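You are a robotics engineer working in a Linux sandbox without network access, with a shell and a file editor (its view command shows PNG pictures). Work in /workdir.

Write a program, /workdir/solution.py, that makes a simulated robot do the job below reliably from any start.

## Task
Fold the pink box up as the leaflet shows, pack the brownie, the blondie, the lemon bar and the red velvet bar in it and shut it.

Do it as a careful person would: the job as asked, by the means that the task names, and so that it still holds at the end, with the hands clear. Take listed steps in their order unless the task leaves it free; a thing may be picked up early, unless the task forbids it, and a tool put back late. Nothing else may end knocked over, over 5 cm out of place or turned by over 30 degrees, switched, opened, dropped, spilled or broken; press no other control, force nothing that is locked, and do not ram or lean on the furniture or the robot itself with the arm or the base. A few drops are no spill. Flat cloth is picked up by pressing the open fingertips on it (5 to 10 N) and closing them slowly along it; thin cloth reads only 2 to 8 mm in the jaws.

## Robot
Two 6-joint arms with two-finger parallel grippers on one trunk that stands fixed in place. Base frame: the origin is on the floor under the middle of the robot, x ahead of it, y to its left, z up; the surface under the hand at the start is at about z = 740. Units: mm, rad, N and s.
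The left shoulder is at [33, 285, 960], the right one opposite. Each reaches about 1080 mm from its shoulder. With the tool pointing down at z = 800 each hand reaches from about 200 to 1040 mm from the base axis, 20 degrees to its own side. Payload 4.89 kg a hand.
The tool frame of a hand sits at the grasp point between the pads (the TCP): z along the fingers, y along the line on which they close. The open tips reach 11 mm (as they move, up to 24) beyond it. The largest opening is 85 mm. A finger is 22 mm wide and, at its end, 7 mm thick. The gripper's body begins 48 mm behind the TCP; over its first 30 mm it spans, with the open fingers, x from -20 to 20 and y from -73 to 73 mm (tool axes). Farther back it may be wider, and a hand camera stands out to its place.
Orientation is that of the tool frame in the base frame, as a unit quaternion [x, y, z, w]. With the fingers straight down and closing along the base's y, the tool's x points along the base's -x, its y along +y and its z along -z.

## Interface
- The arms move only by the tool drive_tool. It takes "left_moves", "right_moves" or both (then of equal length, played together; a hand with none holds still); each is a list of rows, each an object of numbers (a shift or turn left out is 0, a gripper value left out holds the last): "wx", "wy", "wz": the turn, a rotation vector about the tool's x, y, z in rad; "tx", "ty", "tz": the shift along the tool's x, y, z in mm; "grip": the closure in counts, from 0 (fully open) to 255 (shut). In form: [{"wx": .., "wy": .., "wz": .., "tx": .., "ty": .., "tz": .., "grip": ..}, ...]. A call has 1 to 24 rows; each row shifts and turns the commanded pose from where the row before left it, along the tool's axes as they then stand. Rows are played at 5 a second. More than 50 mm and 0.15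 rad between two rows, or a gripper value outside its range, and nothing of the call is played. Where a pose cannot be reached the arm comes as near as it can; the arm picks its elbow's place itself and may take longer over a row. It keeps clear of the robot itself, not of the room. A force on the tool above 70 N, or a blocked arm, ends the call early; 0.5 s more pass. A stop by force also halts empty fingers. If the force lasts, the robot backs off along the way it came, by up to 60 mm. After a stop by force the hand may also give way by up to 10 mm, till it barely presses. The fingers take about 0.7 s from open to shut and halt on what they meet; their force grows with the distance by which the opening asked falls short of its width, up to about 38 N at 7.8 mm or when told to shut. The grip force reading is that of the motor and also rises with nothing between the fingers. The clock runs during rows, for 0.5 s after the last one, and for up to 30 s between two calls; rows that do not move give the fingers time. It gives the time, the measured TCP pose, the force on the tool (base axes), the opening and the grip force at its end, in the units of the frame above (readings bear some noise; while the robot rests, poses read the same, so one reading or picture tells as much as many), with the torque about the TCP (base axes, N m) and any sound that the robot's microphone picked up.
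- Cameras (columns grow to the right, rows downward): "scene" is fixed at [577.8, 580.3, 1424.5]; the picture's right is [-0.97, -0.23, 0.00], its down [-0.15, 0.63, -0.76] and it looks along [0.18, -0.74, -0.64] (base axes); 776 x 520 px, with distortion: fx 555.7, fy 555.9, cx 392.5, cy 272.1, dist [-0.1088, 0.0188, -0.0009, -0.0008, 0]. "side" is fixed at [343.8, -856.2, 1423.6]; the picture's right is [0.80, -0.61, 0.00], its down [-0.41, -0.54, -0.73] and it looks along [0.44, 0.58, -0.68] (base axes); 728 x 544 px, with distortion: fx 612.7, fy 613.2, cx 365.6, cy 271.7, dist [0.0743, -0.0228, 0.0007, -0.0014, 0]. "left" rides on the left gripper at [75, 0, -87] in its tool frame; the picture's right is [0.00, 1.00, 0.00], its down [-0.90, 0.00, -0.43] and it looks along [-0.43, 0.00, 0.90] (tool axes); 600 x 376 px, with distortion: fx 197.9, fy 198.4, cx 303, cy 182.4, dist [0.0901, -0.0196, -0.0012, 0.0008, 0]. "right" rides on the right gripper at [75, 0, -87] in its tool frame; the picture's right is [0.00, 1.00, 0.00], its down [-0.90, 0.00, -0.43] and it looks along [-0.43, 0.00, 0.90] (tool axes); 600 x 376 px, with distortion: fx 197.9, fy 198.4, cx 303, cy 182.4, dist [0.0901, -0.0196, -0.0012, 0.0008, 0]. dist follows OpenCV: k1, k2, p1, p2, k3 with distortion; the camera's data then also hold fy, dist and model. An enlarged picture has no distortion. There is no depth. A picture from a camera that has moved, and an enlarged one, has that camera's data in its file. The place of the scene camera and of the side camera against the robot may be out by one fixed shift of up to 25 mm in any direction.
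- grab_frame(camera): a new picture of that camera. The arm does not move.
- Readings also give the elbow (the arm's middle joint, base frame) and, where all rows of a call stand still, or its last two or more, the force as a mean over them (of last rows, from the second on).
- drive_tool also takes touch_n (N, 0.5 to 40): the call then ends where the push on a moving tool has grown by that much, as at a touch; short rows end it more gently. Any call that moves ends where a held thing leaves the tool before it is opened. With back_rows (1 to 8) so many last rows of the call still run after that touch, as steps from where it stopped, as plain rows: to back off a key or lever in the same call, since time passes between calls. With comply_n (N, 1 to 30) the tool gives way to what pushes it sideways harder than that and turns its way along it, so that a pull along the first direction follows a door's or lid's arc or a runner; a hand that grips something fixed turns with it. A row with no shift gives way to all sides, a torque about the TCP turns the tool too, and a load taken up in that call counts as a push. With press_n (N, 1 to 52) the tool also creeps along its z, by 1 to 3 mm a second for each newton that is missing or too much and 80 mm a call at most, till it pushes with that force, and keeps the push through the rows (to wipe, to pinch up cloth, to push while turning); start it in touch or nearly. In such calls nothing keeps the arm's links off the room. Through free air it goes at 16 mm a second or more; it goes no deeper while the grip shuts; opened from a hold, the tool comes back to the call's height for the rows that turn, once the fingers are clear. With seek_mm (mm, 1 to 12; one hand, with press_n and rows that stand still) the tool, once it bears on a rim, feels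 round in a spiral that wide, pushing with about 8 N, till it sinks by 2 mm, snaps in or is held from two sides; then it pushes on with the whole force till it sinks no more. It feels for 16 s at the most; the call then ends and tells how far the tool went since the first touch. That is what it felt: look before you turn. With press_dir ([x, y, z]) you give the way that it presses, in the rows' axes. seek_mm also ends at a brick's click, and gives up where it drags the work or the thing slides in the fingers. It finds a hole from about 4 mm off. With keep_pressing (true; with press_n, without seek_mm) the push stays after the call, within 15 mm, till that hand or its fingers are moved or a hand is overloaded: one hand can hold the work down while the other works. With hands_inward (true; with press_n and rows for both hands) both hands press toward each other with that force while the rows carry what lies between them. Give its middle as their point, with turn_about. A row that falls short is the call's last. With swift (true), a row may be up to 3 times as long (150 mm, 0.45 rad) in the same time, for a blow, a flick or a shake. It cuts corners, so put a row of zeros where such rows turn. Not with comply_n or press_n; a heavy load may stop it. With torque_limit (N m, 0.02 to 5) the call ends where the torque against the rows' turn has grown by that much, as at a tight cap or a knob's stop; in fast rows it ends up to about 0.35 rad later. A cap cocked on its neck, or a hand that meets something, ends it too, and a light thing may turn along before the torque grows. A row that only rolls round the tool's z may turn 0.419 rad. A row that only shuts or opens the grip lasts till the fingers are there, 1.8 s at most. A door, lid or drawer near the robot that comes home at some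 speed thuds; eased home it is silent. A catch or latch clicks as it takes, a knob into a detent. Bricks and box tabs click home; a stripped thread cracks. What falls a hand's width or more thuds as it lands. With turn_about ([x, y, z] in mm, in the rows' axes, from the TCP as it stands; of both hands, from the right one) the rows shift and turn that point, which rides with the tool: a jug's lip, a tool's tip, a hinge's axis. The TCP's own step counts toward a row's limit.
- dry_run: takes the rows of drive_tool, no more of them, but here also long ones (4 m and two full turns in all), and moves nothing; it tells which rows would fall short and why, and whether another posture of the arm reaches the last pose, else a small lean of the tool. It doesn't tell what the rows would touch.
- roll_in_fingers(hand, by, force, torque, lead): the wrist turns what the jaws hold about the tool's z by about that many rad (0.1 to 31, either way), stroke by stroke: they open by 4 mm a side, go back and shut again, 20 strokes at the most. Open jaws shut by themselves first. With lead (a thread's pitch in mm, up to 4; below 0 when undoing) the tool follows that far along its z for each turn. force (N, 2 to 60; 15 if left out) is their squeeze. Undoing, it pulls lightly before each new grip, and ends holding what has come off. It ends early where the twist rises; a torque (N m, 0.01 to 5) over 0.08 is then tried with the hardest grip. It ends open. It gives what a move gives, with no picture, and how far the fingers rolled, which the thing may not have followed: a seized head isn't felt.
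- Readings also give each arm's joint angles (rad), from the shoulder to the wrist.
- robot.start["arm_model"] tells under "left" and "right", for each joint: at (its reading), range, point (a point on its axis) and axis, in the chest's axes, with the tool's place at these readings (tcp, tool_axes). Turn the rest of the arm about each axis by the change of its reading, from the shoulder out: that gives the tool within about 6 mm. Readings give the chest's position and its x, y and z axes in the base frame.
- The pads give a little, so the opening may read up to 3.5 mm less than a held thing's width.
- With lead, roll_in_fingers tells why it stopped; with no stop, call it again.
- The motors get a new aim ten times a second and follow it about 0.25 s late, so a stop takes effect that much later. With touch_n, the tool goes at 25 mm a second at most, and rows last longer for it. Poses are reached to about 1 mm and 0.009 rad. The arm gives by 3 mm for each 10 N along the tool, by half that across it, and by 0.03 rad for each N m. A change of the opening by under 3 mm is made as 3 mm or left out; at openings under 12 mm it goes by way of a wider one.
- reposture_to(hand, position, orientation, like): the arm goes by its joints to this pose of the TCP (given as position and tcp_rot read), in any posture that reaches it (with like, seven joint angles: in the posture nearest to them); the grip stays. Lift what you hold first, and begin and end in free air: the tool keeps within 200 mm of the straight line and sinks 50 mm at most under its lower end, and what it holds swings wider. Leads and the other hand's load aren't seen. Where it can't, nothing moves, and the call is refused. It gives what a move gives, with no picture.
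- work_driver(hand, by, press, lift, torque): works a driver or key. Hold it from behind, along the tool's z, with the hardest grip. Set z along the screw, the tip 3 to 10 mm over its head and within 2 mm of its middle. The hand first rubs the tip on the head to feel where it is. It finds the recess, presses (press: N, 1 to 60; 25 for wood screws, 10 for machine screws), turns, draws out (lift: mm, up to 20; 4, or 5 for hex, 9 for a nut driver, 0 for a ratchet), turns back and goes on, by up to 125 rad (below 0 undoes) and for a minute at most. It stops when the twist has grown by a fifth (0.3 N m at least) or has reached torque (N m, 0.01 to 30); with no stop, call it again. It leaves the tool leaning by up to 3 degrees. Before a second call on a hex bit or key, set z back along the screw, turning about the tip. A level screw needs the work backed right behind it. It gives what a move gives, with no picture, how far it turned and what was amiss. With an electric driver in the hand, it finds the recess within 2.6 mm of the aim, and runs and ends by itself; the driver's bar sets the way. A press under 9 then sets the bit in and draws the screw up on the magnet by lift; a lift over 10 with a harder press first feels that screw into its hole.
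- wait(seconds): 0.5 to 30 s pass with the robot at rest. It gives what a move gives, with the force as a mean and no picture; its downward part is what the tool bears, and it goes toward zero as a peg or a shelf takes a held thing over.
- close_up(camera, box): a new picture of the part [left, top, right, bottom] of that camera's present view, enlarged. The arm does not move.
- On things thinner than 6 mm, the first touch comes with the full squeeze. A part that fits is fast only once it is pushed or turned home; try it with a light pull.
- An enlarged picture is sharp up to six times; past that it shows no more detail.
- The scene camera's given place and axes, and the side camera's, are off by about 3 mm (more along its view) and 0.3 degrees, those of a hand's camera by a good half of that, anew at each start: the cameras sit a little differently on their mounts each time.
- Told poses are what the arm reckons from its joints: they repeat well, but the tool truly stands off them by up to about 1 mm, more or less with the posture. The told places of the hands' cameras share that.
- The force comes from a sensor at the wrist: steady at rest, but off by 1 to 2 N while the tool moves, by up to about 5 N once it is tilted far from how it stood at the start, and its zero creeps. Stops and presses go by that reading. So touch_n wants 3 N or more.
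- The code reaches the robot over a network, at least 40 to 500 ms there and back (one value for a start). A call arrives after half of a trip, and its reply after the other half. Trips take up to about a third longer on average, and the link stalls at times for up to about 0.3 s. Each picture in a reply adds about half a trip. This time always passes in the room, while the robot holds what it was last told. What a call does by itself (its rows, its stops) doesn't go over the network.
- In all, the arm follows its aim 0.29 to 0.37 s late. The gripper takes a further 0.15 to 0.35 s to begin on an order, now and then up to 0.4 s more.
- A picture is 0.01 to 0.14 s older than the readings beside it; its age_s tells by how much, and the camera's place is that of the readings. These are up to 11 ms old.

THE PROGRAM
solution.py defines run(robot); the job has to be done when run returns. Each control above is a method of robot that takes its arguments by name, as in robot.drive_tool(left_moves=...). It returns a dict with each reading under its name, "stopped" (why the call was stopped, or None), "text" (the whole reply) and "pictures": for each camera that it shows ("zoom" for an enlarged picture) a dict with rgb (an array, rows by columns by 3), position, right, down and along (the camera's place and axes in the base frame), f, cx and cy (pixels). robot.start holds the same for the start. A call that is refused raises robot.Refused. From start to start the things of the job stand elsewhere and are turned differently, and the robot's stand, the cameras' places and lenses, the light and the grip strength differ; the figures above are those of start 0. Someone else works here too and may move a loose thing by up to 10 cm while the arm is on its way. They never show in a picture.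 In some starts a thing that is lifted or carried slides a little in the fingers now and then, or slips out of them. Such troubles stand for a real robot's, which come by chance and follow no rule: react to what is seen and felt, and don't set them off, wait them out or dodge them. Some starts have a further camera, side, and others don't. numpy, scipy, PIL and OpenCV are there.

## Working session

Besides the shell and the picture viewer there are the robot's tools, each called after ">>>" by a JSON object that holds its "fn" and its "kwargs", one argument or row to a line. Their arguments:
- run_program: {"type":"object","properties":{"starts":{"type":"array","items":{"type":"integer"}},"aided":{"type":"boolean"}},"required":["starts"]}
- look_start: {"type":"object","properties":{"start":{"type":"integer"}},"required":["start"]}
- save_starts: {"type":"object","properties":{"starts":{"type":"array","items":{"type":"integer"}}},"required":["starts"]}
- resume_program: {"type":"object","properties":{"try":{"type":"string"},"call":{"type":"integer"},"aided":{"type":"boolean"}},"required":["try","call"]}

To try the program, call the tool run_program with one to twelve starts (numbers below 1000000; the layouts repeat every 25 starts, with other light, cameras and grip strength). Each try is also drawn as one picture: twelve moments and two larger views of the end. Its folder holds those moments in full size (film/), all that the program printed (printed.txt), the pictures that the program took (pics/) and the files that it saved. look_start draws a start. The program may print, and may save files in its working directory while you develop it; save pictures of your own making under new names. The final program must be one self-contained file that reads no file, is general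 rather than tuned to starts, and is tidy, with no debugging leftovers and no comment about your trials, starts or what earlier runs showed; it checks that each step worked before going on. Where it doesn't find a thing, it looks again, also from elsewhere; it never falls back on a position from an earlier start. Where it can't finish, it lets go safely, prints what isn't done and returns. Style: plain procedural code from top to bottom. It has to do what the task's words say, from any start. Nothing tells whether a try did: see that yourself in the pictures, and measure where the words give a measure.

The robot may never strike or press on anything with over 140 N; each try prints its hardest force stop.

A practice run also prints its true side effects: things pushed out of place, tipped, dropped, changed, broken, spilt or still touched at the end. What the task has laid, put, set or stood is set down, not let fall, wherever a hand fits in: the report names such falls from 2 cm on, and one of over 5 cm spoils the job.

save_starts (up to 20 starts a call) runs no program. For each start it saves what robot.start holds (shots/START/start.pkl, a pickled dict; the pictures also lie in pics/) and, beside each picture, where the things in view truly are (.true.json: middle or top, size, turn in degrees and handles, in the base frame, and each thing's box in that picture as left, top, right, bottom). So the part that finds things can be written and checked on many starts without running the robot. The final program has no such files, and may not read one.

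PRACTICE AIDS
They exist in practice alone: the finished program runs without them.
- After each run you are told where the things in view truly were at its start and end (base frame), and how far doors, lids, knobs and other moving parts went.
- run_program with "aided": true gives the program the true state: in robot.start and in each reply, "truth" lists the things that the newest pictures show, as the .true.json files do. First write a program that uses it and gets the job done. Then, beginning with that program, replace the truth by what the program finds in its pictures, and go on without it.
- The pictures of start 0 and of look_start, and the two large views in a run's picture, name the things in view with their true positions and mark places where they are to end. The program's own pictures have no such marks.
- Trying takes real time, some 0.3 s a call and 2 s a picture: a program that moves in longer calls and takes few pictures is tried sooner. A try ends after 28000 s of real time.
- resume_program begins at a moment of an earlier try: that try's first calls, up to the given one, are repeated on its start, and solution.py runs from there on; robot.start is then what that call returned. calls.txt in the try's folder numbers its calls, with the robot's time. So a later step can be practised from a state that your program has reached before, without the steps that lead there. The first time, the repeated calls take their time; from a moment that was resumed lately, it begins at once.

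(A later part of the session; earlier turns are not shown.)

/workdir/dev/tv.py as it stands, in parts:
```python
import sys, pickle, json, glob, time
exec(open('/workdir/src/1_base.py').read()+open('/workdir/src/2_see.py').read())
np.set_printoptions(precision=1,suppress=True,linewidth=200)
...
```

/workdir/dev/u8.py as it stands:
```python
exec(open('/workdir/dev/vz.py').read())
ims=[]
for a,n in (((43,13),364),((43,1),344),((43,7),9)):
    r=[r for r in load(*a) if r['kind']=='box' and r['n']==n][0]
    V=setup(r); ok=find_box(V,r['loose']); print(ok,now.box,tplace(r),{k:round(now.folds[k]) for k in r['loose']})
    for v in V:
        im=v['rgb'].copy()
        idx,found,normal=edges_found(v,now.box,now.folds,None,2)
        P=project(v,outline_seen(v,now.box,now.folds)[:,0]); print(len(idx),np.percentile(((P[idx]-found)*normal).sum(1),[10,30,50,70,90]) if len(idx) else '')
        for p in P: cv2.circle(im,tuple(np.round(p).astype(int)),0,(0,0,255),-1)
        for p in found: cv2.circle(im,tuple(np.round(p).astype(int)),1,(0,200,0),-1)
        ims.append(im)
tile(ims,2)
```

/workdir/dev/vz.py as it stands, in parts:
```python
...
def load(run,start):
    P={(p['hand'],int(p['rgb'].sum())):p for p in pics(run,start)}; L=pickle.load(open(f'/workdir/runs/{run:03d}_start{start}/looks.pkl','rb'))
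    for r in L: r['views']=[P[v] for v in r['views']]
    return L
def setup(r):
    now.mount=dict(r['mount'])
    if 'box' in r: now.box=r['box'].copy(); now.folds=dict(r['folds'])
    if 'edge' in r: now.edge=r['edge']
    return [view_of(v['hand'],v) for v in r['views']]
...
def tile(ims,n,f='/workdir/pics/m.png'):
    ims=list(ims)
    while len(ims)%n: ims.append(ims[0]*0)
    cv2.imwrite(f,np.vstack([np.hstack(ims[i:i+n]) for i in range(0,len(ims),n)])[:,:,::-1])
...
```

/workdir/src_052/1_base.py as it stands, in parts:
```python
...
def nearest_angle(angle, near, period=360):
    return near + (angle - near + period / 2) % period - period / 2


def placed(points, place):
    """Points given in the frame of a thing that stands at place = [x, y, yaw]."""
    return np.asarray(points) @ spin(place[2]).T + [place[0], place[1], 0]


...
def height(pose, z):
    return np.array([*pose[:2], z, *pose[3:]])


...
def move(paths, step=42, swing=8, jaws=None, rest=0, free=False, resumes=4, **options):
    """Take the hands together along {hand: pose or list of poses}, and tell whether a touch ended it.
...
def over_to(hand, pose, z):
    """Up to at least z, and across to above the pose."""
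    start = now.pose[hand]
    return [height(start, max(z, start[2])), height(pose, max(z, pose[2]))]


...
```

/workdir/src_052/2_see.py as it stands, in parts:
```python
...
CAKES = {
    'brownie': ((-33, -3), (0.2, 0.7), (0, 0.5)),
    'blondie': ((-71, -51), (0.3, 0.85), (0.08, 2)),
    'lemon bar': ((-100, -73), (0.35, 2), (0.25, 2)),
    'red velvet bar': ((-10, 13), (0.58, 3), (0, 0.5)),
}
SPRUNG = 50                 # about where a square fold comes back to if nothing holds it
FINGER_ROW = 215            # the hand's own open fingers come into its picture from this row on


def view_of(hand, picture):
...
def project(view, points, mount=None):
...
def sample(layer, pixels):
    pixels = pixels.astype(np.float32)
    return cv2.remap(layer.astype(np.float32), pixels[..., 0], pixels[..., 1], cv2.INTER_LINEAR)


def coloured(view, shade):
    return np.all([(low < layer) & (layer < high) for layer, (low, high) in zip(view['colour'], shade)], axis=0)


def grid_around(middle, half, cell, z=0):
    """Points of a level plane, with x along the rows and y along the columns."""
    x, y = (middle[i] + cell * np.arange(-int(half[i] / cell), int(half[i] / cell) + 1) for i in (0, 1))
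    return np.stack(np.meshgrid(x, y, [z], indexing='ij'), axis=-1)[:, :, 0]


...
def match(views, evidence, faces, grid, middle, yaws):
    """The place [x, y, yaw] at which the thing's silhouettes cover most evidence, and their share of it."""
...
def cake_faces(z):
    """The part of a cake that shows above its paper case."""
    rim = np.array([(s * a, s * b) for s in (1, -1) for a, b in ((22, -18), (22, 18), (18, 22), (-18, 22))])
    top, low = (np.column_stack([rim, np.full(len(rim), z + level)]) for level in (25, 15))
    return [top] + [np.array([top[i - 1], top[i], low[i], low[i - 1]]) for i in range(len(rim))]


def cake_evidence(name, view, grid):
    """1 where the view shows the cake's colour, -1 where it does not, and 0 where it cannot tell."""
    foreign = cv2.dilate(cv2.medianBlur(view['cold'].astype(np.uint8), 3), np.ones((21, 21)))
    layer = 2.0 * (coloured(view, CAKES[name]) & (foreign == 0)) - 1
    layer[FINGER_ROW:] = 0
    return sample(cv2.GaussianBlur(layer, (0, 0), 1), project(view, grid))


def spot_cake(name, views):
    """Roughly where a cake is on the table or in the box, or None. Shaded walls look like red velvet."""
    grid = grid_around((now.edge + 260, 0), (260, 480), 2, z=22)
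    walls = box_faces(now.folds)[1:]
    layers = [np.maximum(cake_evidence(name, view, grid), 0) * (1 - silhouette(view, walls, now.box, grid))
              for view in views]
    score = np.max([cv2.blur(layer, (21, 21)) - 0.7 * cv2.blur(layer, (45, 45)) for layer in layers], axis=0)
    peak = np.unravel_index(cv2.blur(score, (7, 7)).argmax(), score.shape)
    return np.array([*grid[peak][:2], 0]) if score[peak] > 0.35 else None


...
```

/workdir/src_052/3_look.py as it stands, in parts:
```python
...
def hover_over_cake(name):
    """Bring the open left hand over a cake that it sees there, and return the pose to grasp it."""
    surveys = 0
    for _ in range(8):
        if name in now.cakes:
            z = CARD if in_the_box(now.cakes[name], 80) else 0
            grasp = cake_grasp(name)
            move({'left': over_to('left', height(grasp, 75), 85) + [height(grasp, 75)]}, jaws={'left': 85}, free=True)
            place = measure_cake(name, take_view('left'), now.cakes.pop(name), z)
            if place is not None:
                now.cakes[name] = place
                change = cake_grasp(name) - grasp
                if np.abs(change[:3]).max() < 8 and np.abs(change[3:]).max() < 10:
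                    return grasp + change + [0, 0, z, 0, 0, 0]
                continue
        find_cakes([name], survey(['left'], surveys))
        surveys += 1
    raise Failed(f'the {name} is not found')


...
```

```bash
cd /workdir; cat > dev/x1.py <<'EOF'
exec(open('/workdir/dev/vz.py').read())
ims=[]
for st,ns in ((408,(250,)),(305,(279,330,353))):
    for r in load(52,st):
        if r['kind']=='cake' and r['n'] in ns:
            v=setup(r)[0]; name=r['name']
            image = cv2.GaussianBlur(v['rgb'].astype(np.float32), (0, 0), 0.7) + 4
            palest = image.min(axis=2); white = np.median(image[palest >= np.percentile(palest, 93)], axis=0)
            t=r['truth'][name]['centre']; px=project(v,np.array([[t[0],t[1],26.]]))[0]; x,y=px.astype(int)
            print(st,r['n'],name,r['near'],t,'white',white,'px',px,[np.median(c[y-6:y+6,x-6:x+6]).round(2) for c in v['colour']], v['cold'].mean())
            m=np.dstack([coloured(v,CAKES[name]),v['cold'],v['bare']*0.4])*255
            ims+= [v['rgb'],m.astype(np.uint8)]
tile(ims,2)
EOF
python3 dev/x1.py
```

```text
408 250 brownie [1022.5   76.    33. ] [1023.0, 76.0, 753.0] white [258.5 241.7 223.8] px [305.6 235.7] [np.float32(-53.14), np.float32(0.59), np.float32(0.5)] 0.0
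305 279 blondie [1017.5   16.     0. ] [1021.0, 19.0, 753.0] white [258.7 258.7 249.1] px [298.2 229.8] [np.float32(-39.51), np.float32(0.56), np.float32(0.41)] 0.0
305 330 blondie [901.5 148.    0.7] [902.0, 148.0, 753.0] white [258.7 258.5 242.9] px [301.9 231.7] [np.float32(-36.79), np.float32(0.54), np.float32(0.37)] 0.006635638297872341
305 353 lemon bar [960.5 243.5   6. ] [961.0, 244.0, 753.0] white [249.8 238.9 222.4] px [302.9 199.1] [np.float32(-71.85), np.float32(0.07), np.float32(0.67)] 0.012686170212765958
```

View /workdir/pics/m.png

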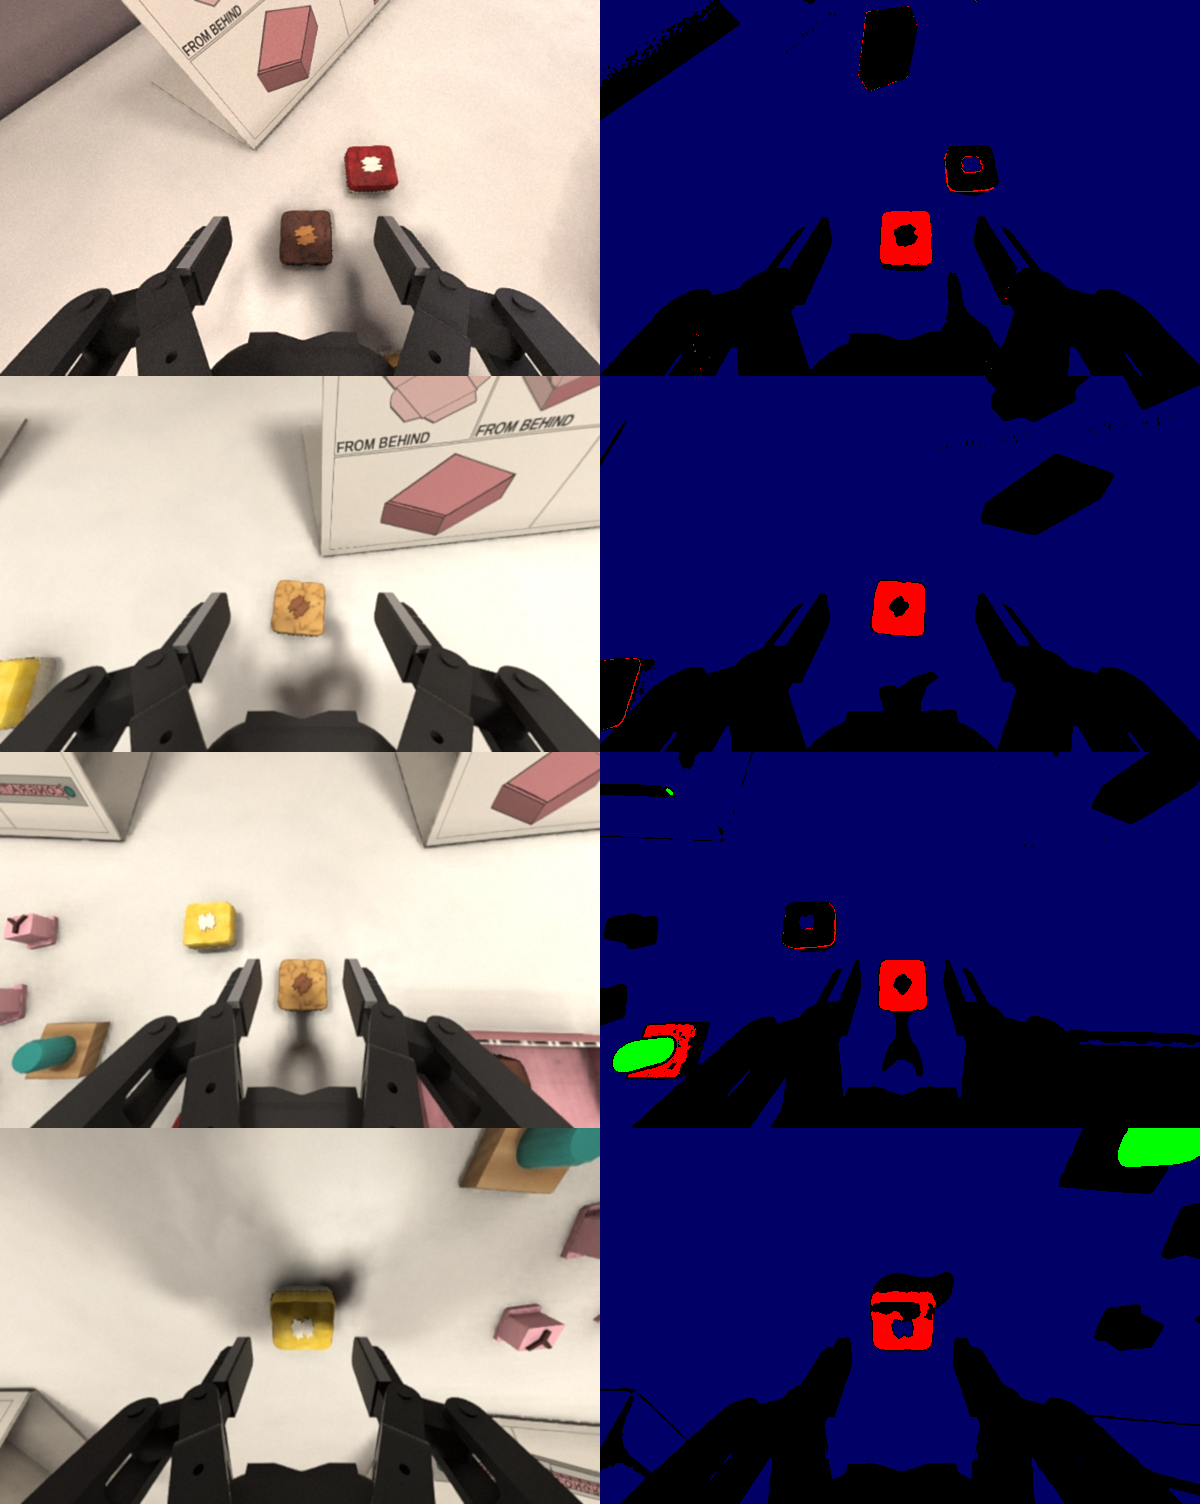

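```bash
cd /workdir; cat dev/u7.py; cat > dev/x2.py <<'EOF'
exec(open('/workdir/dev/vz.py').read())
import os,re
from multiprocessing import Pool
def work(d):
    run,st=map(int,re.findall(r'\d+',d)[-2:]); out={}
    try: L=load(run,st)
    except Exception as e: return out
    for r in L:
        if r['kind']!='cake' or r['name'] not in r['truth']: continue
        v=setup(r)[0]; t=r['truth'][r['name']]
        if t.get('tilt'): continue
        pts=np.array([(a,b,t['centre'][2]-740+12) for a in np.arange(-19,20,2) for b in np.arange(-19,20,2) if max(abs(a),abs(b))>13],float)
        px=project(v,placed(pts,[*t['centre'][:2],t['yaw']]))
        if px[:,1].max()>330 or np.abs(px[:,0]-300).max()>60 or px[:,1].min()<0: continue
        out.setdefault(r['name'],[]).append((run,st,r['n'],np.stack([sample(c,px[None])[0] for c in v['colour']],1)))
    return out
ds=[d for d in sorted(glob.glob('/workdir/runs/0*_start*')) if int(d[14:17]) in (42,43,47,52) and os.path.exists(d+'/looks.pkl')]
with Pool(os.cpu_count()) as p: R=p.map(work,ds)
for name,sh in CAKES.items():
    rows=[x for r in R for x in r.get(name,[])]
    a=np.concatenate([x[3] for x in rows]); print(name,len(rows),sh)
    for i in range(3): print('   ',np.percentile(a[:,i],[0.1,0.5,2,10,50,90,98,99.5,99.9]).round(2).tolist())
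    inn=lambda a:np.all([(lo<a[:,i])&(a[:,i]<hi) for i,(lo,hi) in enumerate(sh)],axis=0)
    for x in sorted(rows,key=lambda x:inn(x[3]).mean())[:6]:
        o=x[3][~inn(x[3])]; print('      ',x[:3],round(inn(x[3]).mean(),2),np.median(o,axis=0).round(2).tolist())
EOF
nproc; time python3 dev/x2.py
```

```text
exec(open('/workdir/dev/vz.py').read())
EDGE={5:695,8:640,0:640,1:640}
TN = {'far side': 'left side', 'near side': 'right side', 'far back ear': 'left back ear', 'far front ear': 'left front ear', 'near back ear': 'right back ear', 'near front ear': 'right front ear', 'far wing': 'left lid wing', 'near wing': 'right lid wing', 'flap': 'lid flap'}
for run in map(int,sys.argv[1].split(',')):
  for d in glob.glob(f'/workdir/runs/{run:03d}_start*'):
    s=int(d.split('start')[1]); seen=set(); rows={n:[] for n in CAKES}
    for r in load(run,s):
        key=tuple(v['file'] for v in r['views'])
        if key in seen or r['kind'] not in('spot','box') or len(key)<2 or 'truth' not in r: continue
        seen.add(key); V=setup(r); now.edge=r.get('edge',EDGE.get(s%25,585))
        if r['kind']=='box': find_box(V,r['loose'],r['span'])
        for name in CAKES:
            if name not in r['truth']: continue
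            grid = grid_around((now.edge + 260, 0), (260, 480), 2, z=22)
            walls = box_faces(now.folds)[1:]
            layers = [np.maximum(cake_evidence(name, view, grid), 0) * (1 - silhouette(view, walls, now.box, grid)) for view in V]
            score = np.max([cv2.blur(layer, (21, 21)) - 0.7 * cv2.blur(layer, (45, 45)) for layer in layers], axis=0)
            dist=np.linalg.norm(grid[...,:2]-r['truth'][name]['centre'][:2],axis=2)
            f=np.where(dist>45,score,-1); p=grid[np.unravel_index(f.argmax(),f.shape)][:2]
            rows[name].append((r['kind'][0] if len(V)<4 else 's',score[dist<15].max(),f.max(),r['n'],p))
    print(run,s,' | '.join(f"{n[:4]} T{min([x[1] for x in R if x[0]=='s'] or [9]):.2f} F{max(R,key=lambda x:x[2])[2]:.2f}{max(R,key=lambda x:x[2])[0]}{max(R,key=lambda x:x[2])[4].astype(int) if max(x[2] for x in R)>.2 else ''}" for n,R in rows.items() if R))
2
brownie 129 ((-33, -3), (0.2, 0.7), (0, 0.5))
    [-33.86, -28.49, -24.89, -21.04, -15.8, -10.69, -6.67, -3.31, 1.63]
    [0.07, 0.19, 0.27, 0.32, 0.39, 0.5, 0.64, 0.73, 0.81]
    [0.04, 0.04, 0.06, 0.12, 0.22, 0.28, 0.3, 0.36, 0.61]
       (52, 202, 273) 0.81 [-19.190000534057617, 0.7599999904632568, 0.05000000074505806]
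       (47, 7, 254) 0.86 [-8.890000343322754, 0.7400000095367432, 0.03999999910593033]
       (47, 7, 266) 0.88 [-15.279999732971191, 0.7200000286102295, 0.05999999865889549]
       (52, 202, 265) 0.89 [-9.229999542236328, 0.7300000190734863, 0.03999999910593033]
       (52, 510, 275) 0.89 [-7.110000133514404, 0.7099999785423279, 0.05999999865889549]
       (47, 14, 30) 0.89 [-17.829999923706055, 0.05999999865889549, 0.6600000262260437]
blondie 118 ((-71, -51), (0.3, 0.85), (0.08, 2))
    [-66.33, -65.66, -64.9, -63.58, -61.36, -58.91, -55.88, -51.41, -46.19]
    [0.12, 0.23, 0.39, 0.51, 0.56, 0.63, 0.7, 0.76, 0.84]
    [0.15, 0.17, 0.21, 0.32, 0.51, 0.66, 0.71, 0.74, 0.8]
       (43, 3, 14) 0.89 [-53.380001068115234, 0.23999999463558197, 0.7099999785423279]
       (43, 3, 12) 0.89 [-52.459999084472656, 0.15000000596046448, 0.800000011920929]
       (47, 14, 14) 0.9 [-51.68000030517578, 0.1599999964237213, 0.7099999785423279]
       (47, 14, 16) 0.9 [-50.04999923706055, 0.17000000178813934, 0.6399999856948853]
       (47, 14, 24) 0.92 [-57.689998626708984, 0.23999999463558197, 0.6700000166893005]
       (47, 4, 30) 0.92 [-54.130001068115234, 0.25, 0.6899999976158142]
lemon bar 171 ((-100, -73), (0.35, 2), (0.25, 2))
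    [-85.5, -83.92, -82.39, -81.6, -80.48, -78.24, -76.63, -75.38, -73.58]
    [0.21, 0.37, 0.59, 0.74, 0.87, 1.01, 1.13, 1.22, 1.31]
    [0.18, 0.19, 0.24, 0.33, 0.75, 0.88, 0.91, 0.94, 0.97]
       (52, 305, 388) 0.67 [-78.01000213623047, 1.100000023841858, 0.20000000298023224]
       (52, 305, 476) 0.68 [-77.6500015258789, 1.100000023841858, 0.20999999344348907]
       (52, 305, 440) 0.69 [-78.13999938964844, 1.1399999856948853, 0.20999999344348907]
       (52, 305, 376) 0.7 [-77.80999755859375, 1.1299999952316284, 0.20999999344348907]
       (52, 305, 353) 0.7 [-78.4000015258789, 1.1200000047683716, 0.20999999344348907]
       (52, 305, 406) 0.7 [-78.11000061035156, 1.1200000047683716, 0.20999999344348907]
red velvet bar 118 ((-10, 13), (0.58, 3), (0, 0.5))
    [-4.15, -2.46, -1.08, 0.58, 2.84, 4.61, 5.81, 6.94, 8.14]
    [0.18, 0.32, 0.61, 0.8, 0.97, 1.15, 1.25, 1.38, 1.5]
    [0.03, 0.04, 0.08, 0.11, 0.19, 0.24, 0.3, 0.47, 0.63]
       (47, 4, 12) 0.84 [-0.1599999964237213, 0.5, 0.3700000047683716]
       (52, 202, 12) 0.89 [1.809999942779541, 0.3199999928474426, 0.4699999988079071]
       (52, 202, 16) 0.89 [1.690000057220459, 0.23000000417232513, 0.4699999988079071]
       (52, 202, 25) 0.89 [2.440000057220459, 0.27000001072883606, 0.5600000023841858]
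       (47, 4, 14) 0.9 [-1.2899999618530273, 0.4699999988079071, 0.3499999940395355]
       (52, 202, 14) 0.9 [2.8499999046325684, 0.23999999463558197, 0.550000011920929]
real	0m16.596s
user	0m27.437s
sys	0m1.389s
```

```bash
cd /workdir; cat > dev/x3.py <<'EOF'
exec(open('/workdir/dev/vz.py').read())
import os,re
from multiprocessing import Pool
def meas(name, view, near, z=0):
    place, share = near, 0
    for half, cell, yaws in ((75, 1.5, np.arange(-45, 45, 6)), (50, 0.5, np.arange(-6, 6.1, 1))):
        grid = grid_around(place, (half, half), cell, z + 22)
        place, share = match([view], [cake_evidence(name, view, grid)], cake_faces(z), grid, place, place[2] + yaws)
    return place, share
def work(d):
    run,st=map(int,re.findall(r'\d+',d)[-2:]); out=[]
    for r in load(run,st):
        if r['kind']!='cake' or r['name'] not in r['truth']: continue
        v=setup(r)[0]; t=r['truth'][r['name']]; tp=np.array([*t['centre'][:2],t['yaw']])
        p,s=meas(r['name'],v,r['near'],r['z'])
        e=np.array([*(p-tp)[:2],nearest_angle(p[2]-tp[2],0,90)])
        wrong=max((meas(o,v,r['near'],r['z'])[1],o) for o in CAKES if o!=r['name'] and (o not in r['truth'] or np.hypot(*(np.array(r['truth'][o]['centre'][:2])-r['near'][:2]))>130)) if r['n']%4==0 and any(o!=r['name'] and (o not in r['truth'] or np.hypot(*(np.array(r['truth'][o]['centre'][:2])-r['near'][:2]))>130) for o in CAKES) else (-1,'')
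        out.append((run,st,r['n'],r['name'],np.hypot(*(tp-r['near'])[:2]),s,e,wrong))
    return out
ds=[d for d in sorted(glob.glob('/workdir/runs/0*_start*')) if int(d[14:17]) in map(int,sys.argv[1].split(',')) and os.path.exists(d+'/looks.pkl')]
with Pool(2) as p: R=sum(p.map(work,ds),[])
near=[x for x in R if x[4]<35]
print(len(R),len(near),'share pct',np.percentile([x[5] for x in near],[0,1,5,50]).round(2).tolist())
E=np.array([x[6] for x in near if x[5]>.25]); print('err mean',E.mean(0).round(2).tolist(),'sd',E.std(0).round(2).tolist(),'max',np.abs(E).max(0).round(2).tolist())
for x in sorted(near,key=lambda x:x[5])[:8]: print(x[:4],round(x[4]),round(x[5],2),x[6])
print('big err'); 
for x in R:
    if x[5]>.25 and np.abs(x[6]).max()>3: print(x[:4],round(x[4]),round(x[5],2),x[6])
print('wrong',[(x[:4],round(x[7][0],2),x[7][1]) for x in sorted(R,key=lambda x:-x[7][0])[:3]])
EOF
time python3 dev/x3.py 47,52
python3 - <<'EOF'
p='/workdir/src/2_see.py'; s=open(p).read()
s=s.replace("""    'brownie': ((-33, -3), (0.2, 0.7), (0, 0.5)),""","""    'brownie': ((-33, -4), (0.2, 0.85), (0, 0.5)),""")
s=s.replace("""(0.35, 2), (0.25, 2)),""","""(0.35, 2), (0.08, 2)),""")
s=s.replace("""((-10, 13), (0.58, 3), (0, 0.5))""","""((-5, 13), (0.58, 3), (0, 0.5))""")
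s=s.replace("""FINGER_ROW = 215            # the hand's own open fingers come into its picture from this row on
""","""FINGER_ROW = 215            # the hand's own open fingers come into its picture from this row on
BODY_ROW = 320              # and its body from this one
""")
s=s.replace("""    layer[FINGER_ROW:] = 0
""","""    beside_the_gap = np.abs(np.arange(layer.shape[1]) - view['cx']) > 40
    layer[FINGER_ROW:, beside_the_gap] = layer[BODY_ROW:] = 0
""")
open(p,'w').write(s)
EOF
time python3 dev/x3.py 47,52
```

```text
481 473 share pct [0.05, 0.05, 0.17, 0.59]
err mean [-0.41, 0.67, -0.15] sd [1.22, 1.0, 1.06] max [4.0, 3.75, 4.63]
(52, 408, 287, 'brownie') 1 0.05 [-0.5 -0.2 -1. ]
(52, 408, 348, 'brownie') 0 0.05 [ 0.2 -0.5  0. ]
(52, 408, 377, 'brownie') 1 0.05 [ 0.  -0.5  0. ]
(52, 408, 369, 'brownie') 0 0.05 [ 0.2 -0.2  1. ]
(52, 408, 266, 'brownie') 0 0.05 [ 0.  -0.5  1. ]
(52, 408, 250, 'brownie') 0 0.05 [0.5 0.  1. ]
(52, 408, 332, 'brownie') 0 0.05 [0.5 0.  0. ]
(52, 408, 274, 'brownie') 1 0.05 [ 0.  -0.2  0. ]
big err
(47, 14, 12, 'blondie') 2 0.73 [-3.5  1.2  0. ]
(47, 14, 14, 'blondie') 4 0.74 [-4.   0.5  1. ]
(47, 14, 16, 'blondie') 4 0.58 [-3.8  0.5  0. ]
(47, 14, 24, 'blondie') 1 0.71 [-3.5 -0.2 -0.7]
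(47, 14, 30, 'brownie') 2 0.53 [-3.8  0.5  1. ]
(47, 14, 32, 'brownie') 4 0.44 [-3.2 -0.5  2. ]
(47, 14, 40, 'brownie') 0 0.55 [-3.5 -0.5 -0.9]
(47, 28, 35, 'lemon bar') 3 0.55 [-0.2  3.2  0. ]
(47, 4, 12, 'red velvet bar') 4 0.51 [0.3 3.3 0. ]
(47, 4, 30, 'blondie') 4 0.74 [0.5 3.5 1. ]
(47, 7, 293, 'lemon bar') 3 0.72 [0.5 3.2 0. ]
(52, 1004, 22, 'red velvet bar') 8 0.63 [-3.5 -1.8  0. ]
(52, 1004, 24, 'red velvet bar') 4 0.6 [-3.2  0.5 -3. ]
(52, 1004, 35, 'red velvet bar') 3 0.6 [-3.2  0.3 -0.5]
(52, 1004, 362, 'red velvet bar') 0 0.65 [-0.7  0.2  3.1]
(52, 101, 303, 'lemon bar') 2 0.54 [ 3.   0.6 -0.8]
(52, 202, 12, 'red velvet bar') 4 0.55 [ 0.8  3.8 -1. ]
(52, 305, 275, 'brownie') 0 0.52 [ 3.   0.2 -0.2]
(52, 713, 308, 'lemon bar') 1 0.53 [ 1.5 -0.6 -4.6]
(52, 800, 12, 'lemon bar') 4 0.68 [-1.2  3.5 -1. ]
(52, 800, 308, 'lemon bar') 1 0.5 [ 2.1  0.5 -3.6]
wrong [((52, 800, 280, 'brownie'), np.float32(0.4), 'red velvet bar'), ((47, 12, 280, 'brownie'), np.float32(0.33), 'red velvet bar'), ((47, 28, 300, 'brownie'), np.float32(0.21), 'red velvet bar')]
481 473 share pct [0.39, 0.47, 0.49, 0.63]
err mean [-0.52, 0.65, -0.16] sd [1.12, 0.99, 1.07] max [4.0, 3.75, 4.63]
(47, 7, 254, 'brownie') 2 0.39 [-1.2  0.5  0. ]
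(52, 510, 275, 'brownie') 1 0.44 [-1.2 -0.5  2.8]
(47, 4, 24, 'red velvet bar') 2 0.46 [-0.3  1.7 -2.2]
(47, 4, 14, 'red velvet bar') 3 0.46 [-0.4  2.6  0. ]
(52, 903, 295, 'brownie') 2 0.47 [-0.1  0.9 -0.3]
(47, 4, 343, 'red velvet bar') 2 0.47 [ 0.2  1.8 -1.2]
(47, 14, 294, 'brownie') 2 0.47 [ 0.4 -0.1 -1.8]
(47, 14, 371, 'red velvet bar') 2 0.47 [-1.3  0.7 -0.1]
big err
(47, 14, 12, 'blondie') 2 0.73 [-3.5  1.2  0. ]
(47, 14, 14, 'blondie') 4 0.74 [-4.   0.5  1. ]
(47, 14, 16, 'blondie') 4 0.72 [-3.8  1.   1. ]
(47, 14, 24, 'blondie') 1 0.71 [-3.5 -0.2 -0.7]
(47, 14, 30, 'brownie') 2 0.53 [-3.8  0.5  1. ]
(47, 14, 32, 'brownie') 4 0.57 [-3.2  0.5  1. ]
(47, 14, 40, 'brownie') 0 0.55 [-3.5 -0.5 -0.9]
(47, 14, 286, 'brownie') 1 0.56 [-0.7  0.8  3.1]
(47, 14, 351, 'red velvet bar') 6 0.5 [-1.3 -0.3  4. ]
(47, 4, 30, 'blondie') 4 0.74 [0.5 3.5 1. ]
(47, 7, 293, 'lemon bar') 3 0.72 [0.5 3.2 0. ]
(52, 1004, 16, 'red velvet bar') 98 0.56 [-3.5  0.   6. ]
(52, 1004, 22, 'red velvet bar') 8 0.63 [-3.3 -1.8  0. ]
(52, 1004, 24, 'red velvet bar') 4 0.59 [-3.2  0.2 -3. ]
(52, 1004, 362, 'red velvet bar') 0 0.63 [-0.7  0.2  3.1]
(52, 202, 12, 'red velvet bar') 4 0.54 [ 0.8  3.8 -1. ]
(52, 713, 308, 'lemon bar') 1 0.56 [ 0.8 -0.6 -4.6]
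(52, 800, 12, 'lemon bar') 4 0.68 [-1.2  3.5 -1. ]
(52, 800, 16, 'lemon bar') 3 0.67 [-3.5  0.2 -1. ]
wrong [((52, 1004, 348, 'lemon bar'), np.float32(0.36), 'red velvet bar'), ((52, 800, 280, 'brownie'), np.float32(0.34), 'red velvet bar'), ((47, 12, 280, 'brownie'), np.float32(0.3), 'red velvet bar')]
real	0m41.201s
user	1m7.940s
sys	0m0.942s

real	0m39.533s
user	1m6.666s
sys	0m0.839s
```

```bash
cd /workdir; (time python3 dev/u7.py 52 > /tmp/u7a.txt 2>&1 &) ; time python3 dev/u7.py 47,43 > /tmp/u7b.txt 2>&1; sleep 45; cat /tmp/u7a.txt /tmp/u7b.txt
```

```text
52 305 brow T0.58 F0.61b[1073  102] | blon T0.70 F0.13b | lemo T0.63 F0.12b | red  T0.51 F0.09b
52 611 brow T0.58 F0.14b | blon T0.69 F0.30b[743 362] | lemo T0.58 F0.11b | red  T0.58 F0.09b
52 1004 brow T0.51 F0.13s | blon T0.69 F0.25b[741 258] | lemo T0.65 F0.12b | red  T0.48 F0.12s
52 510 brow T0.57 F0.20b | blon T0.61 F0.12s | lemo T0.62 F0.07b | red  T0.57 F0.08b
52 713 brow T0.52 F0.26b[585 206] | blon T0.60 F0.19b | lemo T0.60 F0.08b | red  T0.49 F0.03b
52 903 brow T0.55 F0.14b | blon T0.65 F0.13b | lemo T0.57 F0.10b | red  T0.51 F0.02b
52 202 brow T0.47 F0.14b | blon T0.58 F0.19s | lemo T0.57 F0.14s | red  T0.43 F0.07b
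52 408 brow T0.45 F0.13b | blon T0.59 F0.14s | lemo T0.54 F0.13b | red  T0.43 F0.10s
52 800 brow T0.55 F0.08b | blon T0.62 F0.09b | lemo T0.64 F0.13b | red  T0.47 F0.10b
52 101 brow T0.57 F0.11s | blon T0.64 F0.34b[790 362] | lemo T0.54 F0.10b | red  T0.48 F0.15b
47 12 brow T0.53 F0.12s | blon T0.63 F0.14b | lemo T0.64 F0.09s | red  T0.48 F0.07s
47 28 brow T0.57 F0.16b | blon T0.69 F0.16b | lemo T0.57 F0.08b | red  T0.50 F0.04b
47 4 brow T0.50 F0.08b | blon T0.70 F0.18b | lemo T0.64 F0.14b | red  T0.44 F0.06b
47 9 brow T0.51 F0.16s | blon T0.66 F0.33b[743 312] | lemo T0.60 F0.06b | red  T0.54 F0.08b
47 7 brow T0.53 F0.21s[929 112] | blon T0.70 F0.20s | lemo T0.62 F0.16s | red  T0.52 F0.08b
47 0 brow T0.60 F0.50b[1040 -256] | blon T0.63 F0.31b[790 360] | lemo T0.66 F0.11b | red  T0.49 F0.12b
47 6 brow T0.60 F0.17s | blon T0.61 F0.15b | lemo T0.56 F0.18s | red  T0.57 F0.05b
47 14 brow T0.56 F0.30b[ 951 -172] | blon T0.61 F0.12b | lemo T0.60 F0.25s[741 138] | red  T0.38 F0.21b[ 923 -194]
43 0 brow T0.60 F0.26b[1082 -342] | blon T0.62 F0.28b[792 360] | lemo T0.65 F0.11b | red  T0.49 F0.09b
43 14 brow T0.62 F0.52b[ 917 -336] | blon T0.67 F0.11s | lemo T0.61 F0.25s[741 138] | red  T0.47 F0.18b
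43 7 brow T0.56 F0.21s[929 112] | blon T0.71 F0.20s[853  84] | lemo T0.62 F0.18b | red  T0.52 F0.14b
43 1 brow T0.58 F0.15s | blon T0.63 F0.13b | lemo T0.57 F0.12b | red  T0.53 F0.12s
43 13 brow T0.49 F0.15s | blon T0.60 F0.33b[743 412] | lemo T0.58 F0.11s | red  T0.44 F0.33b[751 -16]
43 3 brow T0.56 F0.10s | blon T0.68 F0.22b[741 362] | lemo T0.57 F0.06b | red  T0.51 F0.01s
real	3m47.186s
user	3m36.213s
sys	0m1.861s

real	4m33.078s
user	4m22.564s
sys	0m1.981s
```

```bash
cd /workdir; python3 - <<'EOF'
p='/workdir/src/3_look.py'; s=open(p).read()
old="""            move({'left': over_to('left', height(grasp, 75), 85) + [height(grasp, 75)]}, jaws={'left': 85}, free=True)
"""
new="""            above = height(grasp, (75, 75, 110, 60)[surveys % 4])
            move({'left': over_to('left', above, 85) + [above]}, jaws={'left': 85}, free=True)
"""
assert old in s; s=s.replace(old,new); open(p,'w').write(s)
EOF
sed -e "s/r\['kind'\] not in('spot','box')/r['kind']!='spot'/" dev/u7.py > dev/u8.py; time python3 dev/u8.py 43,47,52 | cut -c1-150; python3 b.py
```

```text
43 0 brow T0.61 F0.02s | blon T0.62 F0.08s | lemo T0.65 F0.04s | red  T0.49 F0.04s
43 14 
43 7 
43 1 brow T0.58 F0.15s | blon T0.63 F0.11s | lemo T0.57 F0.11s | red  T0.53 F0.12s
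43 13 brow T0.49 F0.15s | blon T0.60 F0.05s | lemo T0.58 F0.11s | red  T0.44 F0.03s
43 3 brow T0.56 F0.11s | blon T0.68 F0.09s | lemo T0.57 F0.05s | red  T0.51 F0.01s
47 12 brow T0.53 F0.12s | blon T0.63 F0.11s | lemo T0.64 F0.09s | red  T0.48 F0.06s
47 28 brow T0.57 F0.08s | blon T0.69 F0.05s | lemo T0.57 F0.01s | red  T0.51 F0.02s
47 4 brow T0.50 F0.03s | blon T0.70 F0.04s | lemo T0.64 F0.03s | red  T0.44 F0.05s
47 9 brow T0.51 F0.16s | blon T0.66 F0.03s | lemo T0.60 F0.00s | red  T0.54 F0.01s
47 7 brow T0.53 F0.21s[929 112] | blon T0.70 F0.20s[853  84] | lemo T0.62 F0.16s | red  T0.52 F0.01s
47 0 brow T0.60 F0.01s | blon T0.63 F0.07s | lemo T0.66 F0.05s | red  T0.49 F0.05s
47 6 brow T0.60 F0.17s | blon T0.61 F0.08s | lemo T0.56 F0.18s | red  T0.57 F0.05s
47 14 brow T0.56 F0.16s | blon T0.61 F0.11s | lemo T0.60 F0.25s[733 140] | red  T0.38 F0.16s
52 305 brow T0.58 F0.06s | blon T0.70 F0.09s | lemo T0.63 F0.12s | red  T0.51 F0.06s
52 611 brow T0.58 F0.02s | blon T0.69 F0.12s | lemo T0.58 F0.08s | red  T0.58 F0.00s
52 1004 brow T0.51 F0.13s | blon T0.69 F0.06s | lemo T0.65 F0.09s | red  T0.48 F0.13s
52 510 brow T0.56 F0.04s | blon T0.61 F0.12s | lemo T0.62 F0.02s | red  T0.58 F0.06s
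52 713 brow T0.52 F0.09s | blon T0.60 F0.03s | lemo T0.60 F0.07s | red  T0.49 F0.01s
52 903 brow T0.55 F0.04s | blon T0.65 F0.04s | lemo T0.57 F0.00s | red  T0.51 F0.01s
52 202 brow T0.47 F0.11s | blon T0.58 F0.20s | lemo T0.57 F0.14s | red  T0.43 F0.00s
52 408 brow T0.45 F0.11s | blon T0.59 F0.14s | lemo T0.54 F0.13s | red  T0.43 F0.10s
52 800 brow T0.55 F0.01s | blon T0.62 F0.07s | lemo T0.65 F0.04s | red  T0.47 F0.05s
52 101 brow T0.57 F0.12s | blon T0.64 F0.09s | lemo T0.54 F0.06s | red  T0.48 F0.08s
real	0m30.107s
user	0m28.316s
sys	0m1.751s
```

```bash
cd /workdir; sed -i 's/if score\[peak\] > 0.35 else None/if score[peak] > 0.3 else None/' src/2_see.py; python3 b.py
```

```text
(no output)
```

>>> {"fn": "run_program", "kwargs": {
  "starts": [408,305,1233,1330,1414,1507,1613,1712,1809,1906],
  "aided": true
}}

```text
start 408: the program ran to its end; ended at 813 s after 424 calls; force stops 0; side effects: none; picture: runs/053_start408/film.png
truly, at the start (base frame, mm): pink box middle [775.0, -105.0, 741.0], turned -149.0 degrees; brownie middle [1023.0, 76.0, 753.0], turned 34.0 degrees; pink box inside top [776.0, -107.0, 743.0], turned -149.0 degrees; blondie middle [917.0, 130.0, 753.0], turned 48.0 degrees; lemon bar middle [780.0, 163.0, 753.0], turned -47.0 degrees; red velvet bar middle [1007.0, -16.0, 753.0], turned 124.0 degrees; teal stop peg middle [800.0, 345.0, 761.0], turned 180.0 degrees; peg block middle [800.0, 345.0, 747.0], turned -90.0 degrees; letter t tile middle [765.0, 415.0, 752.0], turned -102.0 degrees; pink box inner wall middle [688.0, 40.0, 741.0], turned to -0.0 degrees (shut 90.0, open 0.0); pink box wall top middle [703.0, 16.0, 741.0], turned to -0.0 degrees (shut 90.0, open 0.0); letter a tile middle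 [835.0, 415.0, 752.0], turned -70.0 degrees; pink box left front ear middle [810.0, 46.0, 741.0], turned to -0.0 degrees (shut 90.0, open 0.0); pink box front wall middle [718.0, -9.0, 741.0], turned to -0.0 degrees (shut 90.0, open 0.0); pink box right side middle [683.0, -160.0, 741.0], turned to -0.0 degrees (shut 90.0, open 0.0); pink box right back ear middle [741.0, -256.0, 741.0], turned to 0.0 degrees (shut 90.0, open 0.0)
truly, at the end (base frame, mm): pink box middle [730.0, -78.0, 741.0], turned -180.0 degrees; brownie middle [776.0, -62.0, 756.0], turned -1.0 degrees; pink box inside top [730.0, -79.0, 743.0], turned -180.0 degrees; blondie middle [748.0, -125.0, 756.0], turned 0.0 degrees; lemon bar middle [691.0, -98.0, 756.0], turned 0.0 degrees; red velvet bar middle [714.0, -39.0, 756.0], turned 90.0 degrees; pink box wall top middle [730.0, 6.0, 792.0], turned to 91.2 degrees (shut 90.0, open 0.0); pink box left front ear middle [782.0, 6.0, 767.0], turned to 89.6 degrees (shut 90.0, open 0.0); pink box lid flap middle [730.0, -2.0, 772.0], turned to 87.3 degrees (shut 90.0, open 0.0); pink box front wall middle [730.0, 9.0, 767.0], turned to 89.4 degrees (shut 90.0, open 0.0); pink box inner wall middle [730.0, 2.0, 767.0], turned to 88.0 degrees (shut 90.0, open 0.0); pink box right front ear middle [677.0, 5.0, 767.0], turned to 89.6 degrees (shut 90.0, open 0.0); pink box lid middle [730.0, -85.0, 793.0], turned to 92.4 degrees (shut 90.0, open 0.0); pink box left lid wing middle [805.0, -81.0, 773.0], turned to 95.1 degrees (shut 90.0, open 0.0); pink box left side middle [812.0, -77.0, 767.0], turned to 89.8 degrees (shut 90.0, open 0.0); pink box right lid wing middle [655.0, -82.0, 773.0], turned to 95.2 degrees (shut 90.0, open 0.0)
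truly, parts that move: pink box inner wall turns from 90 (shut) to 0 (open) degrees: -0 at the start, -1 to 105.4 on the way, 88 at the end; pink box wall top turns from 90 (shut) to 0 (open) degrees: -0 at the start, -0 to 99.5 on the way, 91.2 at the end; pink box left front ear turns from 90 (shut) to 0 (open) degrees: -0 at the start, -74 to 160.9 on the way, 89.6 at the end; pink box front wall turns from 90 (shut) to 0 (open) degrees: -0 at the start, -0.2 to 92.7 on the way, 89.4 at the end; pink box right side turns from 90 (shut) to 0 (open) degrees: -0 at the start, -1.2 to 160.4 on the way, 89.9 at the end; pink box right back ear turns from 90 (shut) to 0 (open) degrees: 0 at the start, -76.3 to 164.3 on the way, 89.4 at the end; pink box right lid wing turns from 90 (shut) to 0 (open) degrees: 0 at the start, 0 to 172 on the way, 95.2 at the end; pink box back wall turns from 90 (shut) to 0 (open) degrees: -0 at the start, -1 to 90.6 on the way, 87.5 at the end
=0@0 <6> e[ 0.3 -3.  -0.8]  | 
=1@6 =2@33 =3@49 =4@68 =5@81 =6@94 =7@104   [136] roll_inner_wall:974 heard: click, click
=8@146 =9@179 =10@200 =11@224 =12@247 <270> aside brownie [1023.4   75.8   34. ] -> [850.2  80.5 301.6]
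=13@282 <305> aside blondie [916.5 131.8 -41. ] -> [843.8  88.5 133.6]
=14@317 =15@332 <363> aside red velvet bar [1007.5  -16.    33. ] -> None
<393> aside red velvet bar [1009.  -16.   37.] -> [879.   84.2 309.5]
=16@406 <424> e[0.4 0.3 0.2] lid:92 back wall:88 flap:73 | eFB=89 eNB=89 back=88 lid=92 flap=87
The box is folded, packed and shut.
end 424 812.7

start 305: the program ran to its end; ended at 718 s after 378 calls; force stops 0; side effects: none; picture: runs/053_start305/film.png
truly, at the start (base frame, mm): pink box middle [807.0, -234.0, 741.0], turned 174.0 degrees; brownie middle [885.0, 22.0, 753.0], turned 174.0 degrees; pink box inside top [807.0, -235.0, 743.0], turned 174.0 degrees; blondie middle [1021.0, 19.0, 753.0], turned 85.0 degrees; lemon bar middle [961.0, 244.0, 753.0], turned 96.0 degrees; red velvet bar middle [789.0, 222.0, 753.0], turned -119.0 degrees; pink box right side middle [700.0, -223.0, 741.0], turned to -0.0 degrees (shut 90.0, open 0.0); pink box right back ear middle [689.0, -334.0, 741.0], turned to 0.0 degrees (shut 90.0, open 0.0); pink box right front ear middle [712.0, -111.0, 741.0], turned to -0.0 degrees (shut 90.0, open 0.0); pink box right lid wing middle [688.0, -445.0, 741.0], turned to 0.0 degrees (shut 90.0, open 0.0); pink box back wall middle [795.0, -345.0, 741.0], turned to -0.0 degrees (shut 90.0, open 0.0); pink box front wall middle [818.0, -122.0, 741.0], turned to -0.0 degrees (shut 90.0, open 0.0); pink box lid middle [785.0, -452.0, 741.0], turned to 0.0 degrees (shut 90.0, open 0.0); pink box wall top middle [821.0, -93.0, 741.0], turned to -0.0 degrees (shut 90.0, open 0.0); pink box inner wall middle [824.0, -65.0, 741.0], turned to -0.0 degrees (shut 90.0, open 0.0); pink box left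 side middle [913.0, -244.0, 741.0], turned to 0.0 degrees (shut 90.0, open 0.0)
truly, at the end (base frame, mm): pink box middle [783.0, -16.0, 741.0], turned -180.0 degrees; brownie middle [827.0, 1.0, 756.0], turned -89.0 degrees; pink box inside top [783.0, -18.0, 743.0], turned -180.0 degrees; blondie middle [800.0, -63.0, 756.0], turned 0.0 degrees; lemon bar middle [742.0, -37.0, 756.0], turned 91.0 degrees; red velvet bar middle [765.0, 24.0, 756.0], turned -180.0 degrees; pink box wall top middle [782.0, 67.0, 793.0], turned to 89.5 degrees (shut 90.0, open 0.0); pink box left front ear middle [834.0, 67.0, 767.0], turned to 89.6 degrees (shut 90.0, open 0.0); pink box lid flap middle [782.0, 59.0, 770.0], turned to 86.8 degrees (shut 90.0, open 0.0); pink box front wall middle [782.0, 70.0, 767.0], turned to 89.4 degrees (shut 90.0, open 0.0); pink box inner wall middle [782.0, 63.0, 767.0], turned to 89.7 degrees (shut 90.0, open 0.0); pink box right front ear middle [730.0, 67.0, 767.0], turned to 89.6 degrees (shut 90.0, open 0.0); pink box lid middle [783.0, -24.0, 792.0], turned to 92.9 degrees (shut 90.0, open 0.0); pink box left lid wing middle [858.0, -20.0, 772.0], turned to 95.3 degrees (shut 90.0, open 0.0); pink box left side middle [864.0, -16.0, 767.0], turned to 89.3 degrees (shut 90.0, open 0.0); pink box left back ear middle [836.0, -99.0, 767.0], turned to 89.4 degrees (shut 90.0, open 0.0)
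truly, parts that move: pink box right side turns from 90 (shut) to 0 (open) degrees: -0 at the start, -0.8 to 160.4 on the way, 89.8 at the end; pink box right back ear turns from 90 (shut) to 0 (open) degrees: 0 at the start, -76.1 to 165 on the way, 90.6 at the end; pink box right front ear turns from 90 (shut) to 0 (open) degrees: -0 at the start, -76.1 to 160.3 on the way, 89.6 at the end; pink box right lid wing turns from 90 (shut) to 0 (open) degrees: 0 at the start, 0 to 172 on the way, 95.5 at the end; pink box back wall turns from 90 (shut) to 0 (open) degrees: -0 at the start, -0.8 to 90.6 on the way, 87.6 at the end; pink box front wall turns from 90 (shut) to 0 (open) degrees: -0 at the start, -0.3 to 91.8 on the way, 89.4 at the end; pink box lid turns from 90 (shut) to 0 (open) degrees: 0 at the start, -1.3 to 92.9 on the way, 92.9 at the end; pink box wall top turns from 90 (shut) to 0 (open) degrees: -0 at the start, -0 to 98.2 on the way, 89.5 at the end
=0@0 =1@6 <23> aside brownie [881.5  16.    0. ] -> [885.5 155.  183.1]
=2@50 =3@67 =4@86 =5@99 =6@112 =7@122   [150] roll_inner_wall:974 heard: click, click
=8@160 =9@193 =10@213 =11@236 =12@259 =13@277 <299> aside blondie [1020.5   18.    -4. ] -> [897.  143.5  -0.6]
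=14@313 <332> aside lemon bar [960. 244.   4.] -> [885.5 196.2 179.9]
=15@345 =16@360 <378> e[-1.2 -0.2  0.5] lid:92 back wall:87 flap:72 | eFB=89 h2=90 h3=90 back=88 lid=93 flap=87
The box is folded, packed and shut.
end 378 717.3

start 1233: the program ran to its end; ended at 887 s after 393 calls; force stops 0; side effects: none; picture: runs/053_start1233/film.png
truly, at the start (base frame, mm): pink box middle [775.0, -105.0, 741.0], turned -149.0 degrees; brownie middle [1023.0, 76.0, 753.0], turned 34.0 degrees; pink box inside top [776.0, -107.0, 743.0], turned -149.0 degrees; blondie middle [917.0, 130.0, 753.0], turned 48.0 degrees; lemon bar middle [780.0, 163.0, 753.0], turned -47.0 degrees; red velvet bar middle [1007.0, -16.0, 753.0], turned 124.0 degrees; pink box right side middle [683.0, -160.0, 741.0], turned to -0.0 degrees (shut 90.0, open 0.0); pink box right back ear middle [741.0, -256.0, 741.0], turned to 0.0 degrees (shut 90.0, open 0.0); teal stop peg middle [800.0, 345.0, 761.0], turned 180.0 degrees; pink box right front ear middle [626.0, -64.0, 741.0], turned to -0.0 degrees (shut 90.0, open 0.0); letter t tile middle [765.0, 415.0, 752.0], turned -102.0 degrees; peg block middle [800.0, 345.0, 747.0], turned -90.0 degrees; pink box right lid wing middle [806.0, -346.0, 741.0], turned to 0.0 degrees (shut 90.0, open 0.0); letter a tile middle [835.0, 415.0, 752.0], turned -70.0 degrees; pink box back wall middle [833.0, -202.0, 741.0], turned to -0.0 degrees (shut 90.0, open 0.0); pink box front wall middle [718.0, -9.0, 741.0], turned to -0.0 degrees (shut 90.0, open 0.0)
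truly, at the end (base frame, mm): pink box middle [731.0, -75.0, 741.0], turned -179.0 degrees; brownie middle [776.0, -59.0, 756.0], turned 0.0 degrees; pink box inside top [731.0, -77.0, 743.0], turned -179.0 degrees; blondie middle [749.0, -123.0, 756.0], turned 1.0 degrees; lemon bar middle [689.0, -97.0, 756.0], turned 1.0 degrees; red velvet bar middle [714.0, -37.0, 756.0], turned 91.0 degrees; pink box wall top middle [729.0, 8.0, 793.0], turned to 88.4 degrees (shut 90.0, open 0.0); pink box left front ear middle [781.0, 9.0, 767.0], turned to 89.6 degrees (shut 90.0, open 0.0); pink box front wall middle [729.0, 11.0, 767.0], turned to 89.4 degrees (shut 90.0, open 0.0); pink box inner wall middle [729.0, 4.0, 768.0], turned to 90.8 degrees (shut 90.0, open 0.0); pink box lid flap middle [729.0, 0.0, 766.0], turned to 85.4 degrees (shut 90.0, open 0.0); pink box right front ear middle [677.0, 7.0, 767.0], turned to 89.6 degrees (shut 90.0, open 0.0); pink box lid middle [731.0, -82.0, 790.0], turned to 94.3 degrees (shut 90.0, open 0.0); pink box left lid wing middle [806.0, -78.0, 770.0], turned to 96.3 degrees (shut 90.0, open 0.0); pink box left side middle [812.0, -74.0, 767.0], turned to 89.9 degrees (shut 90.0, open 0.0); pink box left back ear middle [785.0, -158.0, 767.0], turned to 90.2 degrees (shut 90.0, open 0.0)
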